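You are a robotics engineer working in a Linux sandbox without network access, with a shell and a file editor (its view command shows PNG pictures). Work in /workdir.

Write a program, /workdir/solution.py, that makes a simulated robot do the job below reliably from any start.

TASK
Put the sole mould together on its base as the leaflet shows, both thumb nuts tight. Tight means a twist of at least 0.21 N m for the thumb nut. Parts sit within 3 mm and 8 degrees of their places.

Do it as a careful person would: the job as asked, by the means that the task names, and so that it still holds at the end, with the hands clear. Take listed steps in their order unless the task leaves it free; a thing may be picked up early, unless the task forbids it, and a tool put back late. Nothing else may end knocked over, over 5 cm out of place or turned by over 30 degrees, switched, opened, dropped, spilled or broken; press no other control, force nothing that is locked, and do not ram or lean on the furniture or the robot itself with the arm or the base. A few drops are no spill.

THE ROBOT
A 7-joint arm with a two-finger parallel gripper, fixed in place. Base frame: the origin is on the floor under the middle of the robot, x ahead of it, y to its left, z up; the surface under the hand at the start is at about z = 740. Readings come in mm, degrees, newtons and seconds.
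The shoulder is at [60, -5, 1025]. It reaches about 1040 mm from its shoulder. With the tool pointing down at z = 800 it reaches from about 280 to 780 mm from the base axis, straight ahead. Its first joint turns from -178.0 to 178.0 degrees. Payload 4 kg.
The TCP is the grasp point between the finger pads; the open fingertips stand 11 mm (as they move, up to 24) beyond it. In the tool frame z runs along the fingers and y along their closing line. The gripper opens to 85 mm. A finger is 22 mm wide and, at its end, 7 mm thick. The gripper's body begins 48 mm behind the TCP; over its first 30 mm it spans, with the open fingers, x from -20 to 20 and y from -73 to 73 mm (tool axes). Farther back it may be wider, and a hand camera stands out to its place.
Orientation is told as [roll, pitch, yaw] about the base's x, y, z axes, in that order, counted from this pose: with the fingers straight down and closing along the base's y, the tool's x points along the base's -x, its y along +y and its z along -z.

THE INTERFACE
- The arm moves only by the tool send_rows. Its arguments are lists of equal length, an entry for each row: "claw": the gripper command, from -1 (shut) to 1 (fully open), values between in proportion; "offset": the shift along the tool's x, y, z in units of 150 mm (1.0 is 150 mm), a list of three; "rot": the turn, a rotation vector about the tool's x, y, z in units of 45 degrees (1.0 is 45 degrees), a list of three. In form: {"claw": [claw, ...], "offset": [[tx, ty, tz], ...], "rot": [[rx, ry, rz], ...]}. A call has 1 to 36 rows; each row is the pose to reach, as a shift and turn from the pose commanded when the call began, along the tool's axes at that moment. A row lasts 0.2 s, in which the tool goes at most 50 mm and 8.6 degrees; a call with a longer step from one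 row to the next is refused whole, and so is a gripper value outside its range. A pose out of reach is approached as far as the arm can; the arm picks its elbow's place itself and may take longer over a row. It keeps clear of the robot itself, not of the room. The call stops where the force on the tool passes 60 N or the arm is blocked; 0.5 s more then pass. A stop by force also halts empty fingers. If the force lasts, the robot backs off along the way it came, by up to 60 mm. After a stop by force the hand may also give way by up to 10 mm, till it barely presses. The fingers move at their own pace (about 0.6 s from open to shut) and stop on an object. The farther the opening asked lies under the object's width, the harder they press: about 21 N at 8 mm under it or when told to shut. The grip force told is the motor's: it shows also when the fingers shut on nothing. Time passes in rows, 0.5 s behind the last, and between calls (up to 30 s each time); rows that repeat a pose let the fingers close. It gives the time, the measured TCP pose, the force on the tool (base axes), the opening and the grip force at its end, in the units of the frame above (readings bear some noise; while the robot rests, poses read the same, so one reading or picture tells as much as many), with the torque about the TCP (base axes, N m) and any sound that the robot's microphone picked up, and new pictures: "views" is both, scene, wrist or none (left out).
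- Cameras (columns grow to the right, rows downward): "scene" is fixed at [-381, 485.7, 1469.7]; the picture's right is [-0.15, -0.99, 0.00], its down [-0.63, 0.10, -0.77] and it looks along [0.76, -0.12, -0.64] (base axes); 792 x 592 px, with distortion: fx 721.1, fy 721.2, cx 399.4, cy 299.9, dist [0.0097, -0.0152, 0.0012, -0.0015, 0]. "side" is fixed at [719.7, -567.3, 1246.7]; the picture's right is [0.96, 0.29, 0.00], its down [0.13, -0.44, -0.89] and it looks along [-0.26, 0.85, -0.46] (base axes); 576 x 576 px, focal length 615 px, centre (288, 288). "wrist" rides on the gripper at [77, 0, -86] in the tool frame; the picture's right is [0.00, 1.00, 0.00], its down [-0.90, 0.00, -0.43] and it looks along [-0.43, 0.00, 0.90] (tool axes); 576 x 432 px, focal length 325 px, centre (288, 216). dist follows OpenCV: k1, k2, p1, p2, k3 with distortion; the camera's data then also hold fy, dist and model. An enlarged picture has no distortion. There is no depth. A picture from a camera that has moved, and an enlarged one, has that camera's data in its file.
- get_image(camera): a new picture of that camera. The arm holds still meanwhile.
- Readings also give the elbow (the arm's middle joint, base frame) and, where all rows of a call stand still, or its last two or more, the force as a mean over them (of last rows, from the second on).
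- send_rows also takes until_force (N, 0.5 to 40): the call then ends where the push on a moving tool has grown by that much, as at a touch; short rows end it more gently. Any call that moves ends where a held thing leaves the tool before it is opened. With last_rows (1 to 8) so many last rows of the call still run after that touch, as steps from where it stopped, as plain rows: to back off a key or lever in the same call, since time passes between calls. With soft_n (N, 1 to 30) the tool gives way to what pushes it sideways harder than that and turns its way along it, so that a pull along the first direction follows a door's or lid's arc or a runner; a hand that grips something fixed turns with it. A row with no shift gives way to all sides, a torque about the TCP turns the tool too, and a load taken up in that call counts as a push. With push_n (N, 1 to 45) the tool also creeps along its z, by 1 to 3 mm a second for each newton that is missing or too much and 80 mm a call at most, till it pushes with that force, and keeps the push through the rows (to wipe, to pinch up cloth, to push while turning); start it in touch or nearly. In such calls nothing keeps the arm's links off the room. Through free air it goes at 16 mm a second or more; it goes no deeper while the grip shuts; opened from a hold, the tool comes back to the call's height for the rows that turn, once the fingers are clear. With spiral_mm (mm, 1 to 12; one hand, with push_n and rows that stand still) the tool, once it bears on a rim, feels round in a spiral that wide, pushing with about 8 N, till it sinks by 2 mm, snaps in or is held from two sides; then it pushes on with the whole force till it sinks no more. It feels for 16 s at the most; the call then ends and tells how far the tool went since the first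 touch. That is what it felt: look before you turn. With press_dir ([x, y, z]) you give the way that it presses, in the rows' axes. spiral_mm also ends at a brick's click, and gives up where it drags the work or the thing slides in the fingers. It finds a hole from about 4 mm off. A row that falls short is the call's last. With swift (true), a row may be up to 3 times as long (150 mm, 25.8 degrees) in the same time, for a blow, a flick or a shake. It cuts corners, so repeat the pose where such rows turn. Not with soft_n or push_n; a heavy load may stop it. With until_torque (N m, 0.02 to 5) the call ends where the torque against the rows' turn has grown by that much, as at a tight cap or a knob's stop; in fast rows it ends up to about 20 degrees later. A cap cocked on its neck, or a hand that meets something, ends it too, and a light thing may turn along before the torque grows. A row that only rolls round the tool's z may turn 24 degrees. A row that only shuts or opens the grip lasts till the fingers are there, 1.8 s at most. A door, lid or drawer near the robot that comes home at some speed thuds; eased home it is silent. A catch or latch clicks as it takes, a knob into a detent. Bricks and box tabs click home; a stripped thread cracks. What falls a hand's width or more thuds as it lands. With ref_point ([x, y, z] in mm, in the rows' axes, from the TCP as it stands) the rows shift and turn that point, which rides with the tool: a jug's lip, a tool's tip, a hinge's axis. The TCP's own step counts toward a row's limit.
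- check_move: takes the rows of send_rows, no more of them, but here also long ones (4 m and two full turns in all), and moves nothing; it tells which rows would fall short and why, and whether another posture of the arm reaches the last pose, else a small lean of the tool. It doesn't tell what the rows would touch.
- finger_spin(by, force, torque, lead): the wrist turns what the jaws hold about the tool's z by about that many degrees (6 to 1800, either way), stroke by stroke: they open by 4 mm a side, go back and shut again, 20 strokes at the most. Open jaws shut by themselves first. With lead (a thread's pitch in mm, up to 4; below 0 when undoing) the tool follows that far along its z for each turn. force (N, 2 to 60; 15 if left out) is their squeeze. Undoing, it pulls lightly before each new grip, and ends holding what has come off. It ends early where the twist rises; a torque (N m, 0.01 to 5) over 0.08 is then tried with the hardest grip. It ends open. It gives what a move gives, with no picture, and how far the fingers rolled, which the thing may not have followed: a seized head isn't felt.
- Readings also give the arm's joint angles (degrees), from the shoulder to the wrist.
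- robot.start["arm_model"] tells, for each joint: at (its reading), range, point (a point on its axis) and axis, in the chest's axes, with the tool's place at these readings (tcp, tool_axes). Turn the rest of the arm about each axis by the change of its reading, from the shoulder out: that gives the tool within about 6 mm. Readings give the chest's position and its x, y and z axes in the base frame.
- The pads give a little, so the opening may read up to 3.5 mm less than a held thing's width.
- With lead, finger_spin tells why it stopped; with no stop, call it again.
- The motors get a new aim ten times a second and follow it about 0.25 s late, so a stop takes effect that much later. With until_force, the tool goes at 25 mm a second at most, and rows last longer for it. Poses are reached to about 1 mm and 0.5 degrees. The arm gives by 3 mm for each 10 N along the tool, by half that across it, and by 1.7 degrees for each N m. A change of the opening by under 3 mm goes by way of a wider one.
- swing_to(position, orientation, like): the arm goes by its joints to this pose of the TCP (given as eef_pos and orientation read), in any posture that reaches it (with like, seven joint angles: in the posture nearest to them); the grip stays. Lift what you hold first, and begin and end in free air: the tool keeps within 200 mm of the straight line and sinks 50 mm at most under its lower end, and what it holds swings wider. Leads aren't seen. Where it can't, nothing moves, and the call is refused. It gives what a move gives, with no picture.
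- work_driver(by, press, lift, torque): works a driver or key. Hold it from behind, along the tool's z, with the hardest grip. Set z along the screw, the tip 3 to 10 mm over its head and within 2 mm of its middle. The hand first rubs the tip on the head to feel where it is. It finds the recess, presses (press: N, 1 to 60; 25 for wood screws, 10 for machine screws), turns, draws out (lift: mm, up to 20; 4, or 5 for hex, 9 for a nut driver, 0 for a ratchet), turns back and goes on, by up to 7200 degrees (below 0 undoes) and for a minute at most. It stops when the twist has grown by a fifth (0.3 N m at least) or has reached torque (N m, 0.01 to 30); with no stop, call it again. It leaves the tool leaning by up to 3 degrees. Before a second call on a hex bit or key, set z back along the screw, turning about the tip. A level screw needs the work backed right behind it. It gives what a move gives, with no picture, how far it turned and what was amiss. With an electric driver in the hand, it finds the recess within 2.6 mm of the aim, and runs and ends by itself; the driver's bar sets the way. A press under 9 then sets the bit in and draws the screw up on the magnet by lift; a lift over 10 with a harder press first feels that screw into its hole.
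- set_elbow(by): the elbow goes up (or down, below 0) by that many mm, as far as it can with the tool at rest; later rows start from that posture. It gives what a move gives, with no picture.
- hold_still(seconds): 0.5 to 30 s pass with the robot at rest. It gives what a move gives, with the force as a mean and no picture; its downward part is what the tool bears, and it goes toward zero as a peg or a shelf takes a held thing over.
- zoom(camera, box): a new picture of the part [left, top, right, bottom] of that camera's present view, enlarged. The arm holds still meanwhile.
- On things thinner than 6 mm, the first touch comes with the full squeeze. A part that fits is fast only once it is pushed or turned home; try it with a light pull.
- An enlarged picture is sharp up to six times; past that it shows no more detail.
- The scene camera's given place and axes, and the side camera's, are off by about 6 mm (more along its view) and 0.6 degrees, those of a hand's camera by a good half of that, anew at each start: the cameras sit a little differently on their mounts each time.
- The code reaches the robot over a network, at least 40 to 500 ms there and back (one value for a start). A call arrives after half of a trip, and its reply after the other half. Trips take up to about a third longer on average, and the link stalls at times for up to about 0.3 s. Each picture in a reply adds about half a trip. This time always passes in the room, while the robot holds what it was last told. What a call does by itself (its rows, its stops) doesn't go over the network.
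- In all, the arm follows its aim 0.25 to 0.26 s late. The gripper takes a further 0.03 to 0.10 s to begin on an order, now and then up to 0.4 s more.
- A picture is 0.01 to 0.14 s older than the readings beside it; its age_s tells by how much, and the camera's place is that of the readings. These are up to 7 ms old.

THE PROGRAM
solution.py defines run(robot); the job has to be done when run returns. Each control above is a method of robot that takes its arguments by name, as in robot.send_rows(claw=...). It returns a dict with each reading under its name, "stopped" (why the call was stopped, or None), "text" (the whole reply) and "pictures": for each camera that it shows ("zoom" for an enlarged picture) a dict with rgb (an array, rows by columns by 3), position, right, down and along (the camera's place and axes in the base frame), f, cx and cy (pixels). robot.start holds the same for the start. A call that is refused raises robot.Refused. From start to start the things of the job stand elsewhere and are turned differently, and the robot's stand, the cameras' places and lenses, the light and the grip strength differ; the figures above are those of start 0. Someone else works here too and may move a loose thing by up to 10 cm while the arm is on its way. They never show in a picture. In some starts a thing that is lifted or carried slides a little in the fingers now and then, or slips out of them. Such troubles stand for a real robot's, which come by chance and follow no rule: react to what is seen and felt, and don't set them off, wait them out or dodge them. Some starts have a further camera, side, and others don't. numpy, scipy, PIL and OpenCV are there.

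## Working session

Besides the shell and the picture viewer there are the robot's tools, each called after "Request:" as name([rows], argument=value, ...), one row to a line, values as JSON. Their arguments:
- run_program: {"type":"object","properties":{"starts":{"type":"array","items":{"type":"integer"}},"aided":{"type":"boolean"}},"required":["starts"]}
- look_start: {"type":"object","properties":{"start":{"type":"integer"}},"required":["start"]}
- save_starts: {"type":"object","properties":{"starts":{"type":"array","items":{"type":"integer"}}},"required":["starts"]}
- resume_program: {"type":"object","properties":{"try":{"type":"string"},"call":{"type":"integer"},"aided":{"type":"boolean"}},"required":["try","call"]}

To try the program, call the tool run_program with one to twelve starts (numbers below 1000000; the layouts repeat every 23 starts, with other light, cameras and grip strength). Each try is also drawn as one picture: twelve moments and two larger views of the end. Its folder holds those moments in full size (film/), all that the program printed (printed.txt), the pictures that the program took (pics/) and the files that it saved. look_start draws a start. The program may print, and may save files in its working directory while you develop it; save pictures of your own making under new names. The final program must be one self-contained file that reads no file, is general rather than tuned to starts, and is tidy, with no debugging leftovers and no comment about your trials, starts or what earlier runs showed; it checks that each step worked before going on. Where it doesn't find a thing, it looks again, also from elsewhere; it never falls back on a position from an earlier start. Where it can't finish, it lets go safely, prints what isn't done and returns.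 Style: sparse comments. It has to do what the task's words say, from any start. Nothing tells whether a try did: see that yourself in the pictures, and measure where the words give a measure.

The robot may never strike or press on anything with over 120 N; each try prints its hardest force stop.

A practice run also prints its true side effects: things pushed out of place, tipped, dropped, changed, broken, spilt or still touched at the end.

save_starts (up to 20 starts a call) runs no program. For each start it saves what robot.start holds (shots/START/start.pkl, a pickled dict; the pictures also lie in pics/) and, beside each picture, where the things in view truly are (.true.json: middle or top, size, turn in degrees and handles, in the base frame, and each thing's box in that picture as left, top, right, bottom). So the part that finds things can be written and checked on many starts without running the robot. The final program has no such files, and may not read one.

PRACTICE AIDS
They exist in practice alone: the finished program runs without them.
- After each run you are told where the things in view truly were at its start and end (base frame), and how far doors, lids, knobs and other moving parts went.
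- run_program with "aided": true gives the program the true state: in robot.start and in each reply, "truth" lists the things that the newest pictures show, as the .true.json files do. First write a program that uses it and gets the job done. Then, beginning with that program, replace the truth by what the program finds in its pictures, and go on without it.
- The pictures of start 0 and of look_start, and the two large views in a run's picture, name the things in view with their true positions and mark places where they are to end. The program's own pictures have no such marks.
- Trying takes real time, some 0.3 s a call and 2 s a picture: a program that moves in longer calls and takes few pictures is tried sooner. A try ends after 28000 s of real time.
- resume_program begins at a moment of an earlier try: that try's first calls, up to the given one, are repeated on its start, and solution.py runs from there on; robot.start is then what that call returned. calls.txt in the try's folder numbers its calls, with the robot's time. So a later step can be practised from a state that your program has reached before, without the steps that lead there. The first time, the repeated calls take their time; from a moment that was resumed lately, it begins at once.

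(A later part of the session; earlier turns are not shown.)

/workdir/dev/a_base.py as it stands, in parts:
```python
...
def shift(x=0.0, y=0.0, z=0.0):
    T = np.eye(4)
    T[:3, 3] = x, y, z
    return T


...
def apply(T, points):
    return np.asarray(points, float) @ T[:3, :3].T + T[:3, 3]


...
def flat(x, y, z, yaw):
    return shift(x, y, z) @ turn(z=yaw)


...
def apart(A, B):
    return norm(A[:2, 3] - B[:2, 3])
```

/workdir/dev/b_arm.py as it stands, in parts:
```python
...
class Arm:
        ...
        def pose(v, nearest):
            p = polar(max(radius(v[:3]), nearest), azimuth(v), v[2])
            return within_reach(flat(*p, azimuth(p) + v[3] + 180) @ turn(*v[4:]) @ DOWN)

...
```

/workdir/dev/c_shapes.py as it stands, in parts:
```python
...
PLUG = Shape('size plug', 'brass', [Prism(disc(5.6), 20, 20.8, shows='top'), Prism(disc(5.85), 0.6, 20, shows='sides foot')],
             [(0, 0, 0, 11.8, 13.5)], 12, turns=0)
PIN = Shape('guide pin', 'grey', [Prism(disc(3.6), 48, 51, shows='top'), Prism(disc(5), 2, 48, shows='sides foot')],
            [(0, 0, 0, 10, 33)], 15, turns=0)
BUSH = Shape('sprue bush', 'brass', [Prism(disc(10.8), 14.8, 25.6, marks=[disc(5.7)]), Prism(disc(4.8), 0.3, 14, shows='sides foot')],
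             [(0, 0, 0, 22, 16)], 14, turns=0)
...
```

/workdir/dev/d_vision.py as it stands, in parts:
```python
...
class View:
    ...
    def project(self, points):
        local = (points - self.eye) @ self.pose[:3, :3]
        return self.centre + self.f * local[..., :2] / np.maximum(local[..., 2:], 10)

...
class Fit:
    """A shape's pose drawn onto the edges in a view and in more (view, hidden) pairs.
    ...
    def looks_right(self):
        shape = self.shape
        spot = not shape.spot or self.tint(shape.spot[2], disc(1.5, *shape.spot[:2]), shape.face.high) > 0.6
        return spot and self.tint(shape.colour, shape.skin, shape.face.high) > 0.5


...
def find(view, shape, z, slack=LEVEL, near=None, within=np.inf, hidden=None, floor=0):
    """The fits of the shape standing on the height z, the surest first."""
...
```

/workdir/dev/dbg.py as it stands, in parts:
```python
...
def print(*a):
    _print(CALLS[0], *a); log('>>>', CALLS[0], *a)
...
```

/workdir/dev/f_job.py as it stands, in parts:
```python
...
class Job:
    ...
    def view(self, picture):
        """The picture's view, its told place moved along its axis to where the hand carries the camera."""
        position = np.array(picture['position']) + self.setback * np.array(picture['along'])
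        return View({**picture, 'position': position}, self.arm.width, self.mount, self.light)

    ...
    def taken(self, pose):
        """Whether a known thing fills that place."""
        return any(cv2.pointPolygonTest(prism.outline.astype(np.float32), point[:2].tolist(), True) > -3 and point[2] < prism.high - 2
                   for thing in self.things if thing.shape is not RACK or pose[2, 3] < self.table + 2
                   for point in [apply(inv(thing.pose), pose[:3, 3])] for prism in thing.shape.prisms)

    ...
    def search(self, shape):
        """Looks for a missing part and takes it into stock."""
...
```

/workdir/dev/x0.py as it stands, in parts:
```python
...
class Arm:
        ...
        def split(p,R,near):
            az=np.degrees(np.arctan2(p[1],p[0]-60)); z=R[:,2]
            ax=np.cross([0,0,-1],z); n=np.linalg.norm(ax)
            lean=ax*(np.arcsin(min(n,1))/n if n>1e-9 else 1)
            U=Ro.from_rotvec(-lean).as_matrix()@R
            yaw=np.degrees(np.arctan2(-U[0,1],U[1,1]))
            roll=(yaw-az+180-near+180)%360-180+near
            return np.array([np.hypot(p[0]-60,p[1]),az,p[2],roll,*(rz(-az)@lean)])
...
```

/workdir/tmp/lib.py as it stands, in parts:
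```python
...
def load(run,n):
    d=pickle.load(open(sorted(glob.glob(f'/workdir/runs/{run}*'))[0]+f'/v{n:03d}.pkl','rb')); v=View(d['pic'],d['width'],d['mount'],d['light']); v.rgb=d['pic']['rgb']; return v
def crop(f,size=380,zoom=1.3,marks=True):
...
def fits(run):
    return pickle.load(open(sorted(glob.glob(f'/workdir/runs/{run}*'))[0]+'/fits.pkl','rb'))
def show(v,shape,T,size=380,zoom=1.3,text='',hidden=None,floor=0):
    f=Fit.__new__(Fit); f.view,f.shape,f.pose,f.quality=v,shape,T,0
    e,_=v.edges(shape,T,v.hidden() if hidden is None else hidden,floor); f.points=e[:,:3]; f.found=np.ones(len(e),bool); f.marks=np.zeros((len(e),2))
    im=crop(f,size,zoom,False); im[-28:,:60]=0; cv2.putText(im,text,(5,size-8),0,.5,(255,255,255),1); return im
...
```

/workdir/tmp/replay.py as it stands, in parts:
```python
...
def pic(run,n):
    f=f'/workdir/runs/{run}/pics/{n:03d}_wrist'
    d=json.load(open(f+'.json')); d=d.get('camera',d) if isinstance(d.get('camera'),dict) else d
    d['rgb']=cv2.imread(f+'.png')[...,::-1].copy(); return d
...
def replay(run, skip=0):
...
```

```bash
cd /workdir/tmp; cat > r2.py <<'E'
from replay import *
job=replay('042_start20')
T=flat(761,188,job.table,0); ims=[]
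for v in job.views:
    u=v.project(apply(T,[0,0,25]))
    if (u>0).all() and (u<v.size).all():
        f=Fit(v,BUSH,T); print(v.n,u,round(f.quality,2),round(f.seen,2),f.looks_right(),len(find(v,BUSH,job.table)),len(find(v,BUSH,job.table,near=T[:3,3],within=8)))
        ims.append(crop(f,380,3))
for n in (38,45,48,50,53,55,58):
    p=pic('042_start20',n); v=job.view(p); v.rgb=p['rgb']
    f=Fit(v,BUSH,T); print(n,round(f.quality,2),round(f.seen,2),f.looks_right(),len(find(v,BUSH,job.table)),len(find(v,BUSH,job.table,near=T[:3,3],within=8)))
    ims.append(crop(f,380,3))
job=replay('042_start139',2)
for v in job.views:
    for f in find(v,PIN,job.table):
        print('pin',v.n,f.pose[:3,3],round(f.quality,2),round(f.seen,2),job.taken(f.pose))
        if apart(f.pose,shift(429,471,740))<10: ims.append(crop(f,380,3))
while len(ims)%4: ims.append(np.zeros_like(ims[0]))
cv2.imwrite('s.png',np.vstack([np.hstack(ims[i:i+4]) for i in range(0,len(ims),4)]))
E
OMP_NUM_THREADS=1 python3 r2.py; cat ../dev/m1.py ../dev/mk.sh ../dev/mkclean.sh ../dev/ed.py; grep -n "chain\|islice" ../dev/[a-g]*_*.py
```

```text
5 [482.25 200.89] 0.13 1.0 True 0 0
18 [106.18 198.64] 0.27 1.0 True 0 0
38 0.31 1.0 True 0 0
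45 0.53 1.0 True 0 0
48 0.24 1.0 True 0 0
50 0.13 1.0 True 0 0
53 0.19 1.0 True 0 0
55 0.22 1.0 True 0 0
58 0.09 1.0 True 0 0
pin 11 [389.45 579.66 740.06] 0.91 1.0 True
pin 11 [422.7  507.32 740.06] 0.87 0.68 True
pin 11 [579.13 497.55 740.06] 0.67 0.68 True
pin 11 [466.15 489.55 740.06] 0.64 1.0 True
pin 19 [661.37 200.38 740.06] 1.0 1.0 True
pin 19 [592.42 274.68 740.06] 1.0 1.0 True
pin 19 [557.89 311.94 740.06] 0.95 1.0 True
pin 19 [576.5  514.12 740.06] 0.86 1.0 True
pin 19 [471.83 472.91 740.06] 0.68 1.0 True
pin 21 [560.38 313.38 740.06] 1.0 1.0 True
pin 21 [428.67 471.4  740.06] 0.68 1.0 True
pin 21 [458.71 458.95 740.06] 0.64 1.0 False
pin 26 [660.03 204.66 740.06] 1.0 1.0 True
pin 28 [369.56 590.84 740.06] 1.0 1.0 True
pin 28 [584.05 502.   740.06] 0.86 1.0 True
pin 28 [485.16 478.74 740.06] 0.64 1.0 True
pin 31 [392.19 391.59 740.06] 0.68 1.0 True
pin 31 [485.66 478.45 740.06] 0.68 1.0 True
pin 31 [477.93 481.73 740.06] 0.59 1.0 True
pin 33 [560.76 307.52 740.06] 0.86 1.0 True
pin 33 [455.26 507.05 740.06] 0.82 1.0 True
pin 33 [380.09 572.49 740.06] 0.82 1.0 True
pin 33 [594.27 483.96 740.06] 0.68 1.0 True
pin 33 [481.02 496.25 740.06] 0.64 1.0 True
pin 33 [473.86 499.66 740.06] 0.64 1.0 True
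pin 33 [421.3  415.71 740.06] 0.59 1.0 False
pin 36 [379.23 585.68 740.06] 1.0 1.0 True
pin 36 [592.42 498.28 740.06] 0.59 1.0 True
pin 38 [377.79 576.98 740.06] 1.0 1.0 True
pin 38 [459.1  501.68 740.06] 0.77 1.0 True
pin 38 [590.47 488.28 740.06] 0.64 1.0 True
pin 41 [367.18 580.19 740.06] 0.86 1.0 True
pin 41 [581.07 491.9  740.06] 0.86 1.0 True
pin 41 [469.5  498.19 740.06] 0.77 1.0 True
pin 41 [488.45 490.52 740.06] 0.68 1.0 True
pin 41 [446.29 507.76 740.06] 0.64 1.0 True
_run = run
def run(robot):
    try:
        _run(Counting(robot))
    except SystemError as e:
        print('CAP', e)
    print('end', round(time.time() - T0))
#!/bin/bash
cd /workdir/dev; cat a_base.py b_arm.py c_shapes.py d_vision.py e_plan.py e2_fallen.py f_job.py g_run.py "$@" > ../solution.py; python3 -c "exec(open('/workdir/solution.py').read())"
#!/bin/bash
cd /workdir/dev
cat a_base.py b_arm.py c_shapes.py d_vision.py e_plan.py e2_fallen.py f_job.py g_run.py | python3 -c "
import sys,re
s=sys.stdin.read()
s=s.replace('\n    def note(self, *args):\n        pass\n','')
s=re.sub(r'(?m)^ *self\.note\(.*\n','',s)
open('/workdir/solution.py','w').write(s)
"
python3 -c "exec(open('/workdir/solution.py').read())"; grep -c note ../solution.py
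import re
def sub(f,a,b,n=1):
    s=open('/workdir/dev/'+f).read(); assert a in s,(f,a); open('/workdir/dev/'+f,'w').write(s.replace(a,b,n))
def swap(f,name,new):
    """replace a def/class (by name) with new text"""
    s=open('/workdir/dev/'+f).read()
    m=re.search(r'^( *)(def|class) '+name+r'\b.*?(?=^\1\S|^ {0,3}\S|\Z)' if False else r'^( *)(def|class) '+name+r'\b',s,re.M); assert m,name
    ind=len(m.group(1)); lines=s[m.start():].split('\n'); k=1
    while k<len(lines) and (not lines[k].strip() or len(lines[k])-len(lines[k].lstrip())>ind): k+=1
    while not lines[k-1].strip(): k-=1
    open('/workdir/dev/'+f,'w').write(s[:m.start()]+new.strip('\n')+'\n'+'\n'.join(lines[k:]))
../dev/a_base.py:4:from itertools import chain, islice, product
../dev/clean_v1.py:4:from itertools import chain, islice, product
../dev/clean_v1.py:1370:            poses = chain(self.racked(views, shape), self.standing(views, shape, self.table))
../dev/clean_v1.py:1403:                for pose in islice((T for T in self.standing(views, shape, z) if self.votes(views, shape, T) > 1), 2):
../dev/f_job.py:172:            poses = chain(self.racked(views, shape), self.standing(views, shape, self.table))
../dev/f_job.py:207:                for pose in islice((T for T in self.standing(views, shape, z) if self.votes(views, shape, T) > 1), 2):
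```

View /workdir/tmp/s.png

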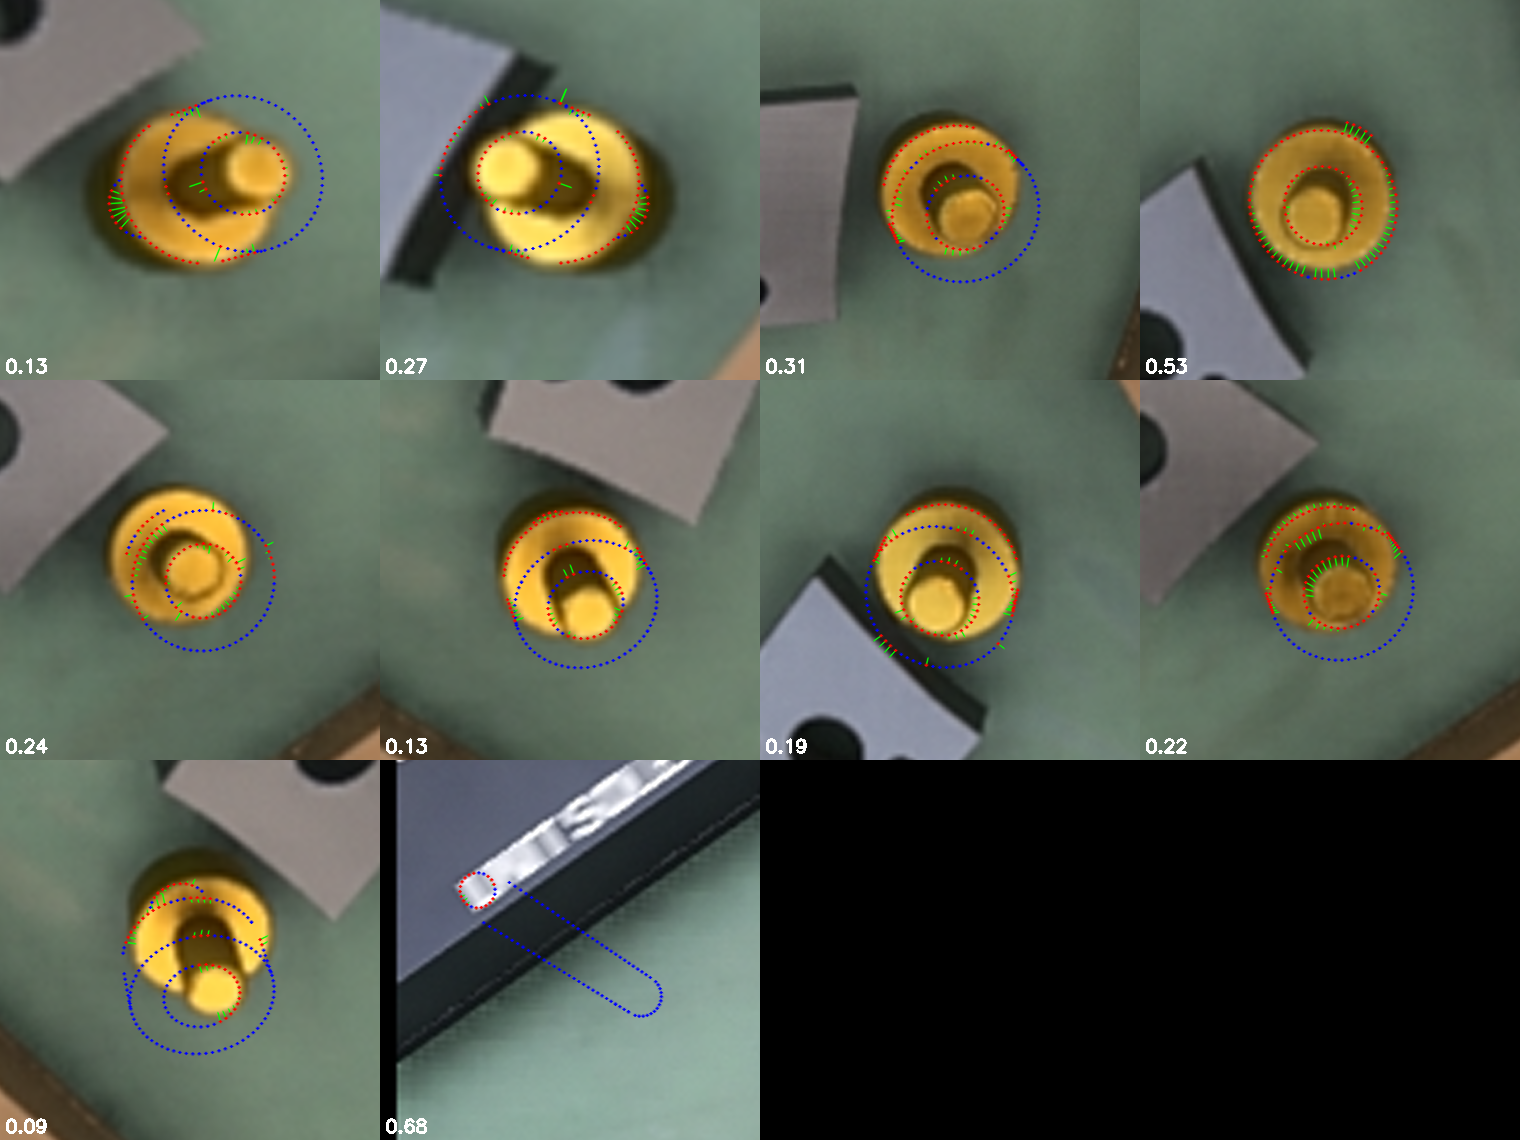

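```bash
cd /workdir; for f in runs/*/log.txt; do grep -m1 "stock" $f | grep -v "missing \[\]" | sed "s|^|$f |"; done | cut -c1-200 | tail -40; echo; grep -h "    !" runs/0[34]*/log.txt | sed -E 's/^ *! [0-9]+ //; s/[-0-9.]+/N/g' | cut -c1-260 | sort | uniq -c | sort -rn | head -20; ls shots | tr '\n' ' '
```

```text
runs/040_start115/log.txt 534 stock   v0 missing ['washer']

     25 send_rows stopped in row N: the held thing left the tool; the commanded pose is now the measured one [] [N, N, N]
     22 send_rows stopped in row N: the torque grew by the amount asked; the commanded pose is now the measured one [] [N, N, N]
     15 send_rows None ['out of reach, approached as far as the arm can: row N (row N: joint N, N at its end (N is at the shoulder); short by N mm and N degrees)'] [N, N, N]
     14 set_elbow None ['out of reach, approached as far as the arm can: row N'] [N, N, N]
     13 send_rows None ['out of reach, approached as far as the arm can: row N (row N: joint N at its end (N is at the shoulder); short by N mm and N degrees)'] [N, N, N]
     12 send_rows None ['heard: thud'] [N, N, N]
      5 send_rows stopped in row N: the held thing left the tool; the commanded pose is now the measured one ['heard: thud'] [N, N, N]
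      2 send_rows None ['heard: thud, thud, thud, thud'] [N, N, N]
      1 send_rows stopped in row N: the held thing left the tool; the commanded pose is now the measured one ['heard: thud, thud'] [N, N, N]
      1 send_rows stopped in row N: the arm was blocked (hand on something outside); the commanded pose is now the measured one [] [N, N, N]
      1 send_rows None ['out of reach, approached as far as the arm can: row N (row N: joint N at its end (N is at the shoulder); short by N mm and N degrees)', 'heard: thud, thud'] [N, N, N]
      1 send_rows None ['heard: thud, thud'] [N, N, N]
0 1 10 11 12 13 14 15 16 17 18 19 2 3 4 5 6 7 8 9 
```

```bash
cd /workdir/dev; cat e2_fallen.py
```

```text
# ---------------------------------------------------------------- fallen parts

# What counts as left to do, in quarter turns, for a flat part that is let go leaning and tips over by itself.
TIPPING = 0.6


@lru_cache(None)
def attitudes(shape):
    """The ways that a part may come to lie, about its middle."""
    big, found = shape.size > 60, []
    for tilt in (0, 8, 16, 24, 90, 180) if big else np.arange(0, 181, 22.5):
        ring = 1 if tilt % 180 == 0 else 8 if big else int(16 * np.sin(np.radians(tilt)))
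        for about in np.arange(ring if shape.turns else 1) * 360 / ring:
            for yaw in np.arange(0, 360 / max(shape.turns, 1) if shape.turns or ring > 1 else 1, 5 if big else 15):
                found.append(turn(z=yaw) @ turn(y=tilt) @ turn(z=about) @ shift(*-shape.middle))
    return found


def flipped(shape, T, x=180, y=0, z=0):
    return T @ shift(*shape.middle) @ turn(x, y, z) @ shift(*-shape.middle)


def unlike(shape, A, B):
    """How far apart two poses put the part's points."""
    points = shape.corners[::7] if shape.turns else shape.middle + np.outer([-1, 1], UP) * shape.size
    return norm(apply(A, points) - apply(B, points)).max()


class Silhouette(View):
    """A view cut down to one colour, in which a shiny part shows its outline alone."""
    tolerance = 1.5

    def __init__(self, view, colour, things):
        self.__dict__.update(view.__dict__)
        base = things[0]
        self.skin, plate = view.colour(colour), view.hidden([base]) > view.hidden()
        if colour == 'black':
            self.skin[(view.chroma[..., 2] < view.light[2] - 0.9) & (view.hidden() == 0)] = 1
        elif colour == 'grey':
            # Steel that doesn't lie level mirrors the table and looks dark.
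            self.skin[(view.chroma[..., 2] < view.light[2] - 0.62) & (view.hidden(things) == 0)] = 1
        bare = view.chroma[plate & (view.colour('navy') > 0)]
        if len(bare) > 100:
            self.skin[plate & (norm((view.chroma - np.median(bare, axis=0)) * [2, 2, 1]) < 0.33)] = 0
        self.explained = view.hidden([t for t in things if t.shape.colour == colour])
        if colour in PRINTS:
            cv2.fillPoly(self.explained, [view.project(apply(base.pose, lifted(PRINTS[colour], PLATE))).astype(np.int32)], 1)
        self.glow = cv2.GaussianBlur(self.skin, (0, 0), 1.2)[..., None].repeat(3, 2) + 1

    def body(self, shape, T):
        mask = np.zeros_like(self.hand)
        for prism in shape.prisms:
            cv2.fillConvexPoly(mask, cv2.convexHull(self.project(apply(T, prism.corners)).astype(np.int32)), 1)
        return mask

    def edges(self, shape, T, hidden, floor=0):
        edges, seen = super().edges(shape, T, hidden, floor)
        inside = cv2.erode(self.body(shape, T), np.ones((5, 5)))
        return edges[sample(inside, self.project(apply(T, edges[:, :3]))) == 0], seen

    def overlap(self, shape, T, hidden):
        """The colour well inside the outline, less that just outside it."""
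        body, scale = self.body(shape, T), self.f / norm(T[:3, 3] - self.eye)
        depth = (cv2.distanceTransform(body, cv2.DIST_L2, 3) - cv2.distanceTransform(1 - body, cv2.DIST_L2, 3)) / scale
        inner, outer = (self.skin[zone & (hidden == 0)] for zone in (depth > 2.5, abs(depth + 3.5) < 1.5))
        return inner.mean() * (1 - outer.mean()) if len(inner) and len(outer) else 0.0


class Search:
    """Looks in several views for a part that may lie in any way."""

    def __init__(self, views, shape, things, relief):
        self.views, self.shape, self.things, self.relief = views, shape, things, relief
        self.outlines = [Silhouette(view, shape.colour, things) for view in views]
        inside = shape.middle + 0.8 * (shape.surface - shape.middle) if shape.size < 60 else lifted(shape.skin, shape.middle[2])
        self.inside = np.random.default_rng(0).permutation(inside)

    def suspects(self, tries):
        """Groups of places where the part's middle may be, first those whose colour nothing else explains."""
        shape, relief = self.shape, self.relief
        cell = np.clip(shape.size / 8, 2, 6)
        steps = np.arange(10, 430, cell).astype(int)
        column, row, z = (a.ravel() for a in np.meshgrid(steps, steps, relief.table + np.arange(2, 80, cell)))
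        highest = cv2.dilate(relief.heights, np.ones((int(shape.size) * 2,) * 2))
        keep = (z > relief.solid[row, column] + 1) & (z < highest[row, column] + min(shape.size, 30))
        places = np.c_[relief.low + np.c_[column, row], z][keep]
        places = places[relief.outside(places) < 15]
        seen, tinted, fresh = np.zeros((3, len(places)))
        for view in self.outlines:
            uv = view.project(places)
            visible = sample(view.skyline(self.things), uv, 9999) < places[:, 2]
            solid = cv2.morphologyEx(cv2.morphologyEx(view.skin, cv2.MORPH_OPEN, np.ones((3, 3))), cv2.MORPH_CLOSE, np.ones((13, 13)))
            colour = visible * sample(solid, uv)
            seen, tinted, fresh = seen + visible, tinted + colour, fresh + colour * (sample(view.explained, uv) == 0)
        keep = (tinted > 1.5) & (tinted > 0.6 * seen)
        places, weights = places[keep], (0.02 + (fresh[keep] / seen[keep]) ** 2) * (tinted[keep] / seen[keep]) ** 3
        for _ in range(tries):
            if not len(places):
                return
            probes = places[::1 + len(places) // 400]
            heaps = np.array([weights[group].sum() for group in cKDTree(places).query_ball_point(probes, 0.7 * shape.size)])
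            heaps *= (heaps * cell ** 3 > 0.004 * shape.size ** 3) / (1 + norm(probes[:, :2] - relief.low - 220) / 100)
            if not heaps.any():
                return
            near = norm(places - probes[heaps.argmax()]) < max(30, shape.size)
            yield places[near]
            places, weights = places[~near], weights[~near]

    def rough_poses(self, places):
        """The poses round these places that agree best with the edges and colours of the views."""
        shape, centre, sights, scored, best = self.shape, places.mean(0), [], [], []
        for view, outline in zip(self.views, self.outlines):
            uv, scale = view.project(centre), view.f / norm(centre - view.eye)
            if (uv > 10).all() and (uv < view.size - 10).all():
                seen, stride = 1 - view.hidden().astype(np.float32), np.array([1, view.size[0]])
                maps = edge_maps(170 * view.glow ** 0.25, seen, 1 + 2 * int(np.clip(shape.size / 14, 1.5, 4) * scale))
                sights.append((view, uv, stride, view.project(places).astype(int) @ stride, maps, np.maximum(outline.skin, 0.6 * (1 - seen))))
        for attitude in attitudes(shape) if sights else ():
            T = shift(*centre) @ attitude
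            inside = apply(T, self.inside[:16])
            tint = np.mean([skin.take(at[:, None] + np.round(view.project(inside) - uv).astype(int) @ stride, mode='clip').mean(1)
                            for view, uv, stride, at, _, skin in sights], axis=0)
            keep, score = np.argsort(-tint)[:150], 0
            if tint[keep[0]] < 0.5:
                continue
            for view, uv, stride, at, maps, _ in sights:
                edges = np.vstack([prism.edges(apply(inv(T), view.eye)) for prism in shape.prisms])
                edges = edges[::1 + len(edges) // 50]
                points = view.project(apply(T, edges[:, :3]))
                along = view.project(apply(T, edges[:, :3] + 0.1 * edges[:, 3:6])) - points
                bins = np.round(np.arctan2(along[:, 1], along[:, 0]) * 12 / np.pi + 6).astype(int) % 12
                offsets = bins * maps[0].size + np.round(points - uv).astype(int) @ stride
                score = score + maps.take(at[keep, None] + offsets, mode='clip').mean(1) / len(sights)
            score *= 0.3 + 0.7 * np.minimum(tint[keep] / 0.85, 1)
            scored.append((score.max(), shift(*places[keep[score.argmax()]]) @ attitude))
        for score, T in sorted(scored, key=lambda s: -s[0])[:200]:
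            if len(best) < 8 and score > 0.25 and all(unlike(shape, T, other) > 0.3 * shape.size for other in best):
                best.append(T)
        return best

    def fit(self, guess, span=4):
        """A fit in all views and axes. Its merit is low unless it has the part's colour and rests on something."""
        shape, relief = self.shape, self.relief
        shiny = shape in (PIN, PLUG, BUSH, NUT) and 30 < slant(guess) < 150
        lying = shiny and abs(slant(guess) - 90) < 0.5
        top = apply(guess, shape.corners)[:, 2].max()
        first, *more = [(view, view.hidden(self.things, top)) for view in (self.outlines if shiny else self.views)]
        for span in (span, span / 2, 2):
            fit = Fit(first[0], shape, guess, FREE * [1, 1, 1, 0.5, 1e-4 if lying else 1, 1], first[1], span, more=more)
            guess = fit.pose
            if fit.support < 0.3:
                break
        fit.merit = 0.0
        known = [apply(t.pose, shape.middle) for t in self.things if t.shape is shape]
        if len(fit.matches) < 2 or any(norm(apply(guess, shape.middle) - middle) < 7 for middle in known):
            return fit
        if shiny:
            overlap = np.mean([m.view.overlap(shape, guess, m.view.hidden(self.things, top)) for m in fit.matches])
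            fit.support = (0.4 * fit.support + 0.6 * overlap) * (1 if lying else 0.92)
        points = apply(guess, shape.surface)
        sunk = np.percentile(relief.under(points, relief.solid) - points[:, 2], 98)
        afloat = (points[:, 2] - relief.under(points, relief.wide)).min()
        shown = np.hstack([sample(np.dstack([1 - view.hand, view.skin, view.skin > view.explained]).astype(np.float32),
                                  view.project(apply(guess, self.inside))).T for view in self.outlines]).sum(1) + 1e-9
        fit.merit = (fit.support * np.clip(1.3 - max(sunk, afloat) / 8, 0, 1) * min(0.2 + 1.1 * shown[1] / shown[0], 1)
                     * min(0.8 + 0.3 * shown[2] / shown[1], 1))
        return fit

    def turned(self, guess):
        """Fits of a pose and of those that are half a turn from it."""
        halves = 180 * np.eye(3)[:3 if self.shape.turns else 1]
        return [self.fit(T) for T in (guess, *(flipped(self.shape, guess, *half) for half in halves))]

    def best(self, tries=8):
        """The best fit at each place where the part may be, the surest first."""
        shape, best = self.shape, []
        for places in self.suspects(tries):
            fits = [self.fit(T, max(4, shape.size / 7)) for T in self.rough_poses(places)]
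            for T in [fit.pose for fit in sorted(fits, key=lambda f: -f.support)[:1] if fit.support > 0.45]:
                best.append(max(fits + self.turned(T), key=lambda f: f.merit))
            if best and best[-1].merit > 0.82:
                break
        return sorted(best, key=lambda f: -f.merit)


def rests(shape):
    """The ways to lay a part on the table, each with the quarter turns that are left till it is upright."""
    sides, leaning = [90, -90], []
    if shape.turns:
        hull = Prism(cv2.convexHull(shape.face.outline.astype(np.float32))[:, 0].astype(float), 0, 1)
        broad = norm(np.roll(hull.outline, -1, 0) - hull.outline) > 30
        sides = [a for a in np.degrees(np.arctan2(*hull.walls[broad].T[::-1]))
                 if any(abs(np.cos(np.radians(a - grip[2]))) < 0.2 for grip in shape.grips)] + [85] * (shape is TOE)
    if shape in INSERTS:
        leaning = [R for R in (turn(y=57) @ turn(z=a) for a in range(0, 360, 20)) if apply(R, shape.corners - shape.middle)[:, 2].min() < -18.5]
    elif shape in FRAMES:
        leaning = [turn(y=44) @ turn(z=a) for a in (90, -90)]
    elif shape is WASHER:
        leaning = [turn(y=lean) @ turn(z=a) for lean in (45, 135) for a in (90, -90)]
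    ways = [(0, np.eye(4)), (0 if shape in REVERSIBLE else 2, turn(x=180)), *[(1, turn(y=90) @ turn(z=-a)) for a in sides],
            *[(TIPPING, R) for R in leaning]]
    return [(left, shift(*-apply(R, shape.middle)[:2], -apply(R, shape.corners)[:, 2].min()) @ R) for left, R in ways]


def pinches(shape):
    """Frames on a part whose y the fingers can close along: with the width, the points touched and how unsure that is."""
    for x, y, direction, width, tip in shape.grips[:2 if shape.turns else 1]:
        prism = min(shape.prisms, key=lambda p: abs(np.clip(tip + 5, p.low, p.high) - tip - 5))
        heights = np.arange(prism.low + 0.5, prism.high)
        upright = np.outer(heights - heights.mean(), UP)
        yield flat(x, y, heights.mean(), direction + 90), width, upright, 0
    if shape is not LID:
        yield shift(*shape.middle) @ turn(x=90), shape.height, np.insert(disc(3)[::6], 1, 0, axis=1), 0 if shape.turns else 2
    for direction, offset in product(range(0, 180, 15), range(-40, 41, 20)) if shape.turns and shape is not LID else ():
        frame = flat(*shape.middle, direction) @ shift(offset)
        rim = apply(inv(frame), lifted(shape.face.rim[0], 0))
        sides = rim[abs(rim[:, 0]) < 9, 1]
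        if abs(offset) < shape.size / 2 and len(sides) and 10 < np.ptp(sides) < 58:
            yield frame @ shift(y=(sides.min() + sides.max()) / 2), np.ptp(sides), upright, 4 + abs(offset) / 20


def strain_of_tilt(R, meant_to_lean=False):
    """How awkward it is for the hand to work on the table in this attitude."""
    tilt = np.degrees(np.arctan2(R[2, 0], -R[2, 2]))
    lean = 0 if meant_to_lean else abs(np.degrees(np.arcsin(np.clip(R[2, 1], -1, 1))))
    return max(tilt / 30, -tilt / 20) + lean / 6 + BARRED * (not -42 < tilt < 59 or lean > 24)


class Regrip:
    """How to take a fallen or hemmed-in part so that it can be laid down as nearly upright as may be.

    The first relief is with the part and the second without it. The hand may lean less than the part, which
    then rights itself between the fingers.
    """

    def __init__(self, shape, pose, source, others):
        self.cost, lowest = np.inf, apply(pose, shape.corners)[:, 2].min()
        tips = np.array([(x, 0, z) for x in np.arange(-24, 25, 1.5) for z in np.arange(-20, 36, 1.0)])
        options = sorted(self.options(shape, pose), key=lambda option: option[0])
        # The fingertips ride up over a slim round part unless they reach well past its axis.
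        pad = 10 if shape in (PIN, PLUG) else 12
        for awkward, left, rest, width, patch, hand, skewed in options[:1500]:
            if awkward + 1 > min(self.cost, BARRED):
                break
            corners = np.array([(x, s * (width / 2 + y), 0) for x in (-11, 0, 11) for y in (2, 7, 11.5) for s in (-1, 1)])
            points = apply(pose @ skewed, (tips[:, None] + corners).reshape(-1, 3))
            below, beside = ((points[:, 2] - others.under(points, heights)).reshape(len(tips), -1).min(1) for heights in (others.near, others.wide))
            below = np.minimum(below, points[:, 2].reshape(len(tips), -1).min(1) - lowest)
            after = apply(rest @ hand, tips)[:, 2] + (corners @ (rest @ hand)[2, :3]).min() + 2 * (shape is WASHER)
            touched = patch - tips[:, None]
            touched = np.clip(np.minimum(11 - abs(touched[..., 0]), pad - abs(touched[..., 2] + 12)) / 1.5, 0, 1).sum(1)
            loss = 8 / (touched + 0.01) + norm(tips - [0, 0, 6]) / 25 + 1 / np.clip(np.minimum(below, after), 0.01, 4) + 0.7 * (beside < 0.3)
            for i in {np.argmin(loss + BARRED * ((below < floor) | (after < 1))) for floor in (0.8, 5)}:
                depth = shift(*tips[i] - [0, 0, tip_reach(width)])
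                if awkward + loss[i] < self.cost and touched[i] >= 2:
                    cost, gap = min((source.cost(pose @ skewed @ depth, width + gap) + 6 / gap, gap) for gap in (18, 8))
                    if awkward + loss[i] + cost < self.cost:
                        self.cost, self.left, self.rest = awkward + loss[i] + cost, left, rest
                        self.reach, self.grip, self.width, self.opening = skewed @ depth, hand @ depth, width, width + gap

    @staticmethod
    def options(shape, pose):
        """The hand's attitudes on the part that suit both taking it and laying it down."""
        spins, ways = [turn()] if shape.turns else headings(shape), rests(shape)
        for (frame, width, patch, unsure), angle, roll in product(pinches(shape), range(0, 360, 5), (0, 180)):
            hand = frame @ turn(y=angle) @ turn(z=roll)
            placings = [(12 * left + strain_of_tilt(rest @ hand, left == TIPPING), left, rest) for left, rest in ways
                        if ((width == shape.height) != (shape is WASHER) if left == TIPPING else unsure < 4 or left != 1)]
            placing, left, rest = min(placings, key=lambda option: option[0])
            for spin in spins if placing < BARRED else ():
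                T = pose @ spin @ hand
                lean = np.degrees(np.arctan2(T[2, 1], -T[2, 2]))
                for skew in {0, *np.clip(round(lean), [-10, -22], [10, 22])} if shape.turns and abs(lean) > 6 else (0,):
                    skewed = spin @ hand @ turn(x=skew)
                    awkward = unsure + placing + strain_of_tilt(pose @ skewed) + abs(skew) / 4
                    if awkward < BARRED and strain(pose @ skewed) < 1.3:
                        yield awkward, left, rest, width, apply(inv(hand) @ frame, patch), hand, skewed

    def pick(self, pose):
        return pose @ self.reach


def taper_lead(view, pose):
    """How much longer a lying pin's taper is at its top than at its foot; below 0 if it lies the other way round."""
    eye = apply(inv(pose), view.eye)
    angles = np.arctan2(eye[1], eye[0]) + np.radians(np.arange(-45, 46, 5))
    arc, spreads = 4.4 * np.c_[np.cos(angles), np.sin(angles)], []
    for end in (1, PIN.height - 1):
        tone = sample(view.glow ** 0.3, view.project(apply(pose, [lifted(arc, end + z) for z in np.arange(-4.5, 4.5, 0.15)])))
        change = norm(tone[2:] - tone[:-2]).mean(1)
        change = np.maximum(change - 0.15 * change.max(), 1e-9)
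        spreads.append(0.15 * change.sum() ** 2 / (change ** 2).sum())
    return spreads[1] - spreads[0]


def lettering(view, top):
    """The share of a plug's upper end that is taken up by dark strokes, as of its size number."""
    xy, uv = plan_view(view, top[:2] - 9, top[:2] + 9, 0.15, top[2])
    tone = np.log(sample(view.glow, uv)[..., :2].sum(2))
    brass = cv2.morphologyEx(sample(view.colour('brass'), uv), cv2.MORPH_CLOSE, np.ones((11, 11))) > 0.5
    depth = cv2.distanceTransform(np.pad(brass, 1).astype(np.uint8), cv2.DIST_L2, 3)[1:-1, 1:-1]
    middle = xy[depth > 0.9 * depth.max()].mean(0) if brass.any() else top[:2]
    return (cv2.morphologyEx(tone, cv2.MORPH_BLACKHAT, np.ones((11, 11)))[norm(xy - middle) < 3.8] > 0.5).mean()
```

Request:
save_starts(starts=[20,21,22])

```text
shots/20: start.pkl, pics/000_scene.true.json, pics/000_wrist.true.json, pics/000_side.true.json
shots/21: start.pkl, pics/000_scene.true.json, pics/000_wrist.true.json, pics/000_side.true.json
shots/22: start.pkl, pics/000_scene.true.json, pics/000_wrist.true.json, pics/000_side.true.json
```

```bash
cd /workdir/tmp; cat > r3.py <<'E'
from replay import *
import re
seen={}
for f in sorted(glob.glob('/workdir/runs/*/fits.pkl'),reverse=True):
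    run=f.split('/')[-2]; m=re.search(r'start(\d+)',run); lay=int(m.group(1))%23
    if lay in seen: continue
    try:
        F=[x for x in pickle.load(open(f,'rb')) if x['what']=='placed' and x['shape']=='size plug']
        if F:
            v=load(run,F[0]['n']); seen[lay]=show(v,PLUG,F[0]['pose'],200,1.0,f'{lay} {run}')
    except Exception as e: pass
print(sorted(seen))
ims=[seen[k] for k in sorted(seen)]
while len(ims)%7: ims.append(np.zeros_like(ims[0]))
cv2.imwrite('s.png',np.vstack([np.hstack(ims[i:i+7]) for i in range(0,len(ims),7)]))
E
OMP_NUM_THREADS=1 python3 r3.py; python3 - <<'E'
import json,glob
for s in range(23):
    out={}
    for f in glob.glob(f'/workdir/shots/{s}/pics/*.true.json'):
        d=json.load(open(f)); d=d if isinstance(d,list) else d.get('things',d)
        for t in d:
            if 'bush' in t['name']: out={k:v for k,v in t.items() if k!='box'}
    print(s,out)
E
```

```text
[0, 1, 2, 3, 4, 5, 6, 7, 8, 9, 10, 11, 12, 13, 14, 15, 16, 17, 18, 19]
0 {'name': 'sprue bush', 'centre': [493.0, 132.0, 753.0], 'size': [22.0, 22.0, 26.0], 'yaw': 55.0, 'tilt': 0, 'foot_top_z': [740.0, 766.0]}
1 {'name': 'sprue bush', 'centre': [419.0, 240.0, 753.0], 'size': [22.0, 22.0, 26.0], 'yaw': 129.0, 'tilt': 0, 'foot_top_z': [740.0, 766.0]}
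2 {'name': 'sprue bush', 'centre': [645.0, 124.0, 753.0], 'size': [22.0, 22.0, 26.0], 'yaw': 113.0, 'tilt': 0, 'foot_top_z': [740.0, 766.0]}
3 {'name': 'sprue bush', 'centre': [429.0, 249.0, 753.0], 'size': [22.0, 22.0, 26.0], 'yaw': -153.0, 'tilt': 0, 'foot_top_z': [740.0, 766.0]}
4 {'name': 'sprue bush', 'centre': [81.0, -492.0, 753.0], 'size': [22.0, 22.0, 26.0], 'yaw': 122.0, 'tilt': 0, 'foot_top_z': [740.0, 766.0]}
5 {'name': 'sprue bush', 'centre': [762.0, -211.0, 753.0], 'size': [22.0, 22.0, 26.0], 'yaw': 81.0, 'tilt': 0, 'foot_top_z': [740.0, 766.0]}
6 {'name': 'sprue bush', 'centre': [456.0, 208.0, 753.0], 'size': [22.0, 22.0, 26.0], 'yaw': -79.0, 'tilt': 0, 'foot_top_z': [740.0, 766.0]}
7 {'name': 'sprue bush', 'centre': [726.0, 295.0, 753.0], 'size': [22.0, 22.0, 26.0], 'yaw': 117.0, 'tilt': 0, 'foot_top_z': [740.0, 766.0]}
8 {'name': 'sprue bush', 'centre': [698.0, -22.0, 753.0], 'size': [22.0, 22.0, 26.0], 'yaw': -116.0, 'tilt': 0, 'foot_top_z': [740.0, 766.0]}
9 {'name': 'sprue bush', 'centre': [546.0, -54.0, 753.0], 'size': [22.0, 22.0, 26.0], 'yaw': 59.0, 'tilt': 0, 'foot_top_z': [740.0, 766.0]}
10 {'name': 'sprue bush', 'centre': [552.0, 161.0, 753.0], 'size': [22.0, 22.0, 26.0], 'yaw': -101.0, 'tilt': 0, 'foot_top_z': [740.0, 766.0]}
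11 {'name': 'sprue bush', 'centre': [459.0, 143.0, 753.0], 'size': [22.0, 22.0, 26.0], 'yaw': 170.0, 'tilt': 0, 'foot_top_z': [740.0, 766.0]}
12 {'name': 'sprue bush', 'centre': [648.0, 72.0, 753.0], 'size': [22.0, 22.0, 26.0], 'yaw': 156.0, 'tilt': 0, 'foot_top_z': [740.0, 766.0]}
13 {'name': 'sprue bush', 'centre': [255.0, 426.0, 753.0], 'size': [22.0, 22.0, 26.0], 'yaw': -123.0, 'tilt': 0, 'foot_top_z': [740.0, 766.0]}
14 {'name': 'sprue bush', 'centre': [673.0, 12.0, 753.0], 'size': [22.0, 22.0, 26.0], 'yaw': -64.0, 'tilt': 0, 'foot_top_z': [740.0, 766.0]}
15 {'name': 'sprue bush', 'centre': [701.0, -41.0, 753.0], 'size': [22.0, 22.0, 26.0], 'yaw': 106.0, 'tilt': 0, 'foot_top_z': [740.0, 766.0]}
16 {'name': 'sprue bush', 'centre': [548.0, 7.0, 753.0], 'size': [22.0, 22.0, 26.0], 'yaw': -130.0, 'tilt': 0, 'foot_top_z': [740.0, 766.0]}
17 {'name': 'sprue bush', 'centre': [380.0, 214.0, 753.0], 'size': [22.0, 22.0, 26.0], 'yaw': -178.0, 'tilt': 0, 'foot_top_z': [740.0, 766.0]}
18 {'name': 'sprue bush', 'centre': [712.0, -14.0, 753.0], 'size': [22.0, 22.0, 26.0], 'yaw': -93.0, 'tilt': 0, 'foot_top_z': [740.0, 766.0]}
19 {'name': 'sprue bush', 'centre': [390.0, 377.0, 753.0], 'size': [22.0, 22.0, 26.0], 'yaw': -129.0, 'tilt': 0, 'foot_top_z': [740.0, 766.0]}
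20 {'name': 'sprue bush', 'centre': [761.0, 188.0, 753.0], 'size': [22.0, 22.0, 26.0], 'yaw': -122.0, 'tilt': 180, 'foot_top_z': [740.0, 766.0]}
21 {'name': 'sprue bush', 'centre': [510.0, 127.0, 753.0], 'size': [22.0, 22.0, 26.0], 'yaw': 81.0, 'tilt': 0, 'foot_top_z': [740.0, 766.0]}
22 {'name': 'sprue bush', 'centre': [698.0, -117.0, 753.0], 'size': [22.0, 22.0, 26.0], 'yaw': 172.0, 'tilt': 0, 'foot_top_z': [740.0, 766.0]}
```

View /workdir/tmp/s.png

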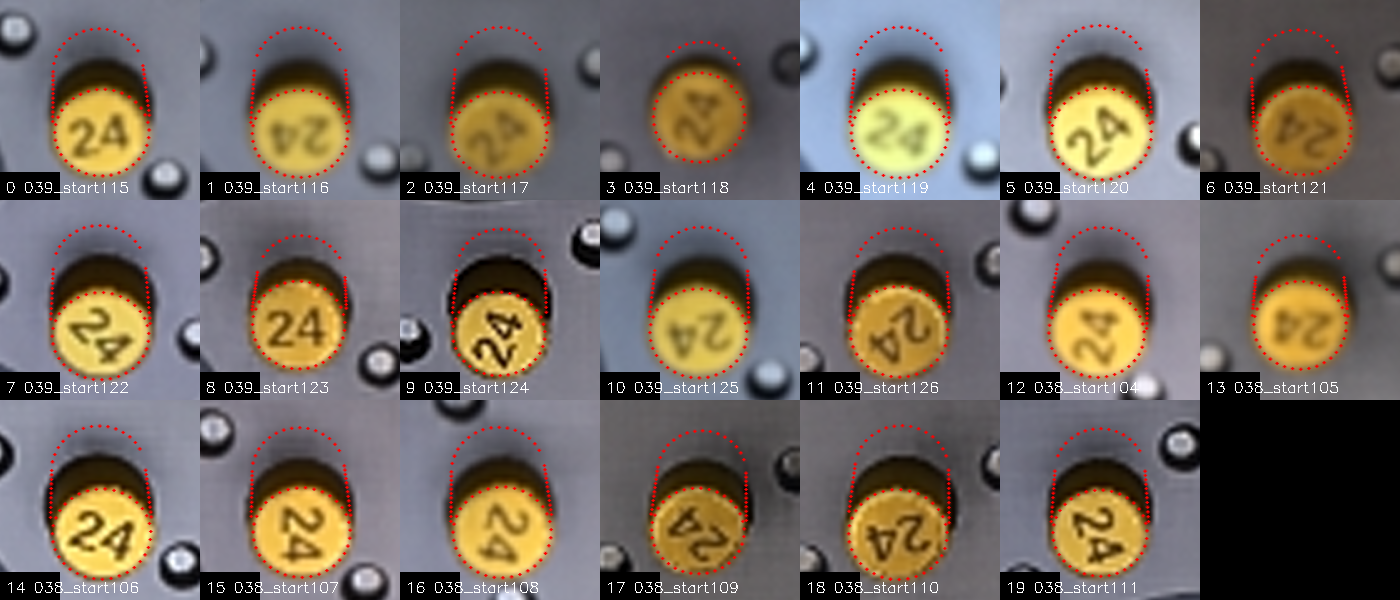

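```bash
cd /workdir; python3 - <<'E'
import json,glob
for s in range(23):
    out=set(); names=set()
    for f in glob.glob(f'/workdir/shots/{s}/pics/*.true.json'):
        d=json.load(open(f)); d=d if isinstance(d,list) else d.get('things',d)
        for t in d:
            names.add((t['name'],tuple(t.get('centre',()))))
            if t.get('tilt'): out.add((t['name'],t['tilt']))
    print(s,len(names),out)
E
ls runs | head -8; ls runs/00[1-4]*/pics | grep zoom | head -30; ls tmp | grep -i leaf; ls *.png 2>/dev/null
```

```text
0 16 set()
1 16 set()
2 16 set()
3 16 set()
4 16 set()
5 16 set()
6 16 set()
7 16 set()
8 16 set()
9 16 set()
10 16 set()
11 16 set()
12 16 set()
13 16 set()
14 16 set()
15 16 set()
16 16 set()
17 16 set()
18 16 set()
19 16 set()
20 16 {('sprue bush', 180)}
21 16 set()
22 16 set()
002_start0
003_start0
004_start0
005_start0
006_start0
007_start0
008_start0
008_start4
001_zoom.png
002_zoom.png
```

```bash
cd /workdir; ls runs/00[2-7]*/pics/*zoom.png; python3 -c "
import cv2,glob
for f in sorted(glob.glob('runs/00[2-7]*/pics/*zoom.png')): print(f,cv2.imread(f).shape)"; ls tmp/*.png | head -40
```

```text
runs/002_start0/pics/001_zoom.png
runs/002_start0/pics/002_zoom.png
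runs/002_start0/pics/001_zoom.png (588, 792, 3)
runs/002_start0/pics/002_zoom.png (588, 792, 3)
tmp/a.png
tmp/b.png
tmp/f14.png
tmp/f16.png
tmp/f17.png
tmp/f18.png
tmp/m.png
tmp/m0.png
tmp/m12.png
tmp/m18.png
tmp/m6.png
tmp/o.png
tmp/s.png
```

View /workdir/runs/002_start0/pics/001_zoom.png

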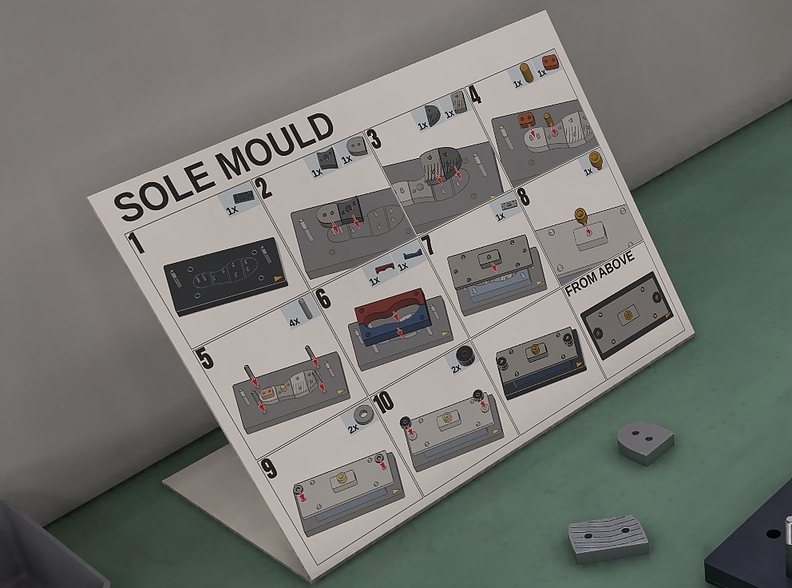

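```bash
cd /workdir; cat runs/*/printed.txt | grep -i "again\|Giving" | sed -E 's/^[0-9]+ //' | sort | uniq -c | sort -rn | head -50; grep -l "washer is not where\|pin is not where\|base is not where" runs/*/printed.txt; python3 - <<'E'
import json,glob,collections
c=collections.Counter()
for f in glob.glob('/workdir/shots/*/pics/*.true.json'):
    d=json.load(open(f)); d=d if isinstance(d,list) else d.get('things',d)
    for t in d: c[t['name']]+=1
print(c)
E
```

```text
    162 Trying again: the part slipped out of the fingers.
     23 Trying again: the fallen toe insert is out of reach.
     21 Trying again: the fingers missed the washer.
     19 Trying again: the fallen blue side frame is out of reach.
     14 Trying again: the thumb nut does not go in.
     13 Trying again: the fingers met something beside the ball insert.
     12 Trying again: the fingers missed the guide pin.
     11 Trying again: the toe insert is out of reach.
     11 Trying again: the fingers missed the waist insert.
     11 Trying again: the fallen washer is out of reach.
     10 Trying again: the base is not where it was.
      8 Trying again: the fingers missed the heel insert.
      8 Trying again: no grip takes the size plug to its seat.
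      7 Trying again: the sprue bush is not where it was.
      7 Giving up: a step has failed time and again.
      6 Trying again: the red side frame is out of reach.
      6 Trying again: the lid is out of reach.
      6 Trying again: the fingers met something beside the red side frame.
      6 Trying again: the fingers met something beside the lid.
      5 Trying again: the waist insert is not where it was.
      5 Trying again: the fingers missed the toe insert.
      5 Trying again: the fingers met something beside the guide pin.
      5 Trying again: no grip takes the washer to its seat.
      4 Trying again: the red side frame is not where it was.
      4 Trying again: the fingers met something beside the waist insert.
      3 Trying again: the heel core is not where it was.
      3 Trying again: the fingers missed the thumb nut.
      3 Trying again: the fingers missed the blue side frame.
      3 Trying again: the fingers missed the ball insert.
      3 Trying again: the fingers met something beside the toe insert.
      3 Trying again: the blue side frame has slid in the fingers.
      3 Looking again: the base is not in sight.
      3 Giving up: the thumb nut was not found.
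      2 Trying again: the washer is not where it was.
      2 Trying again: the washer is not in its seat.
      2 Trying again: the washer is hemmed in.
      2 Trying again: the waist insert does not go in.
      2 Trying again: the toe insert does not go in.
      2 Trying again: the size plug does not go in.
      2 Trying again: the lid has slid in the fingers.
      2 Trying again: the heel core is hemmed in.
      2 Trying again: the fingers missed the size plug.
      2 Trying again: the fingers missed the red side frame.
      2 Trying again: the fingers missed the heel core.
      2 Trying again: the fingers met something beside the blue side frame.
      2 Trying again: the blue side frame does not go in.
      2 Trying again: the arm was stopped on its way.
      2 Giving up: the toe insert was not found.
      2 Giving up: the guide pin was not found.
      1 Trying again: the thumb nut is not where it was.
runs/027_start10/printed.txt
runs/040_start115/printed.txt
Counter({'guide pin': 276, 'side frame': 138, 'mould base': 69, 'heel insert': 69, 'waist insert': 69, 'ball insert': 69, 'toe insert': 69, 'heel core': 69, 'size plug': 69, 'mould lid': 69, 'sprue bush': 69, 'washer': 69})
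```

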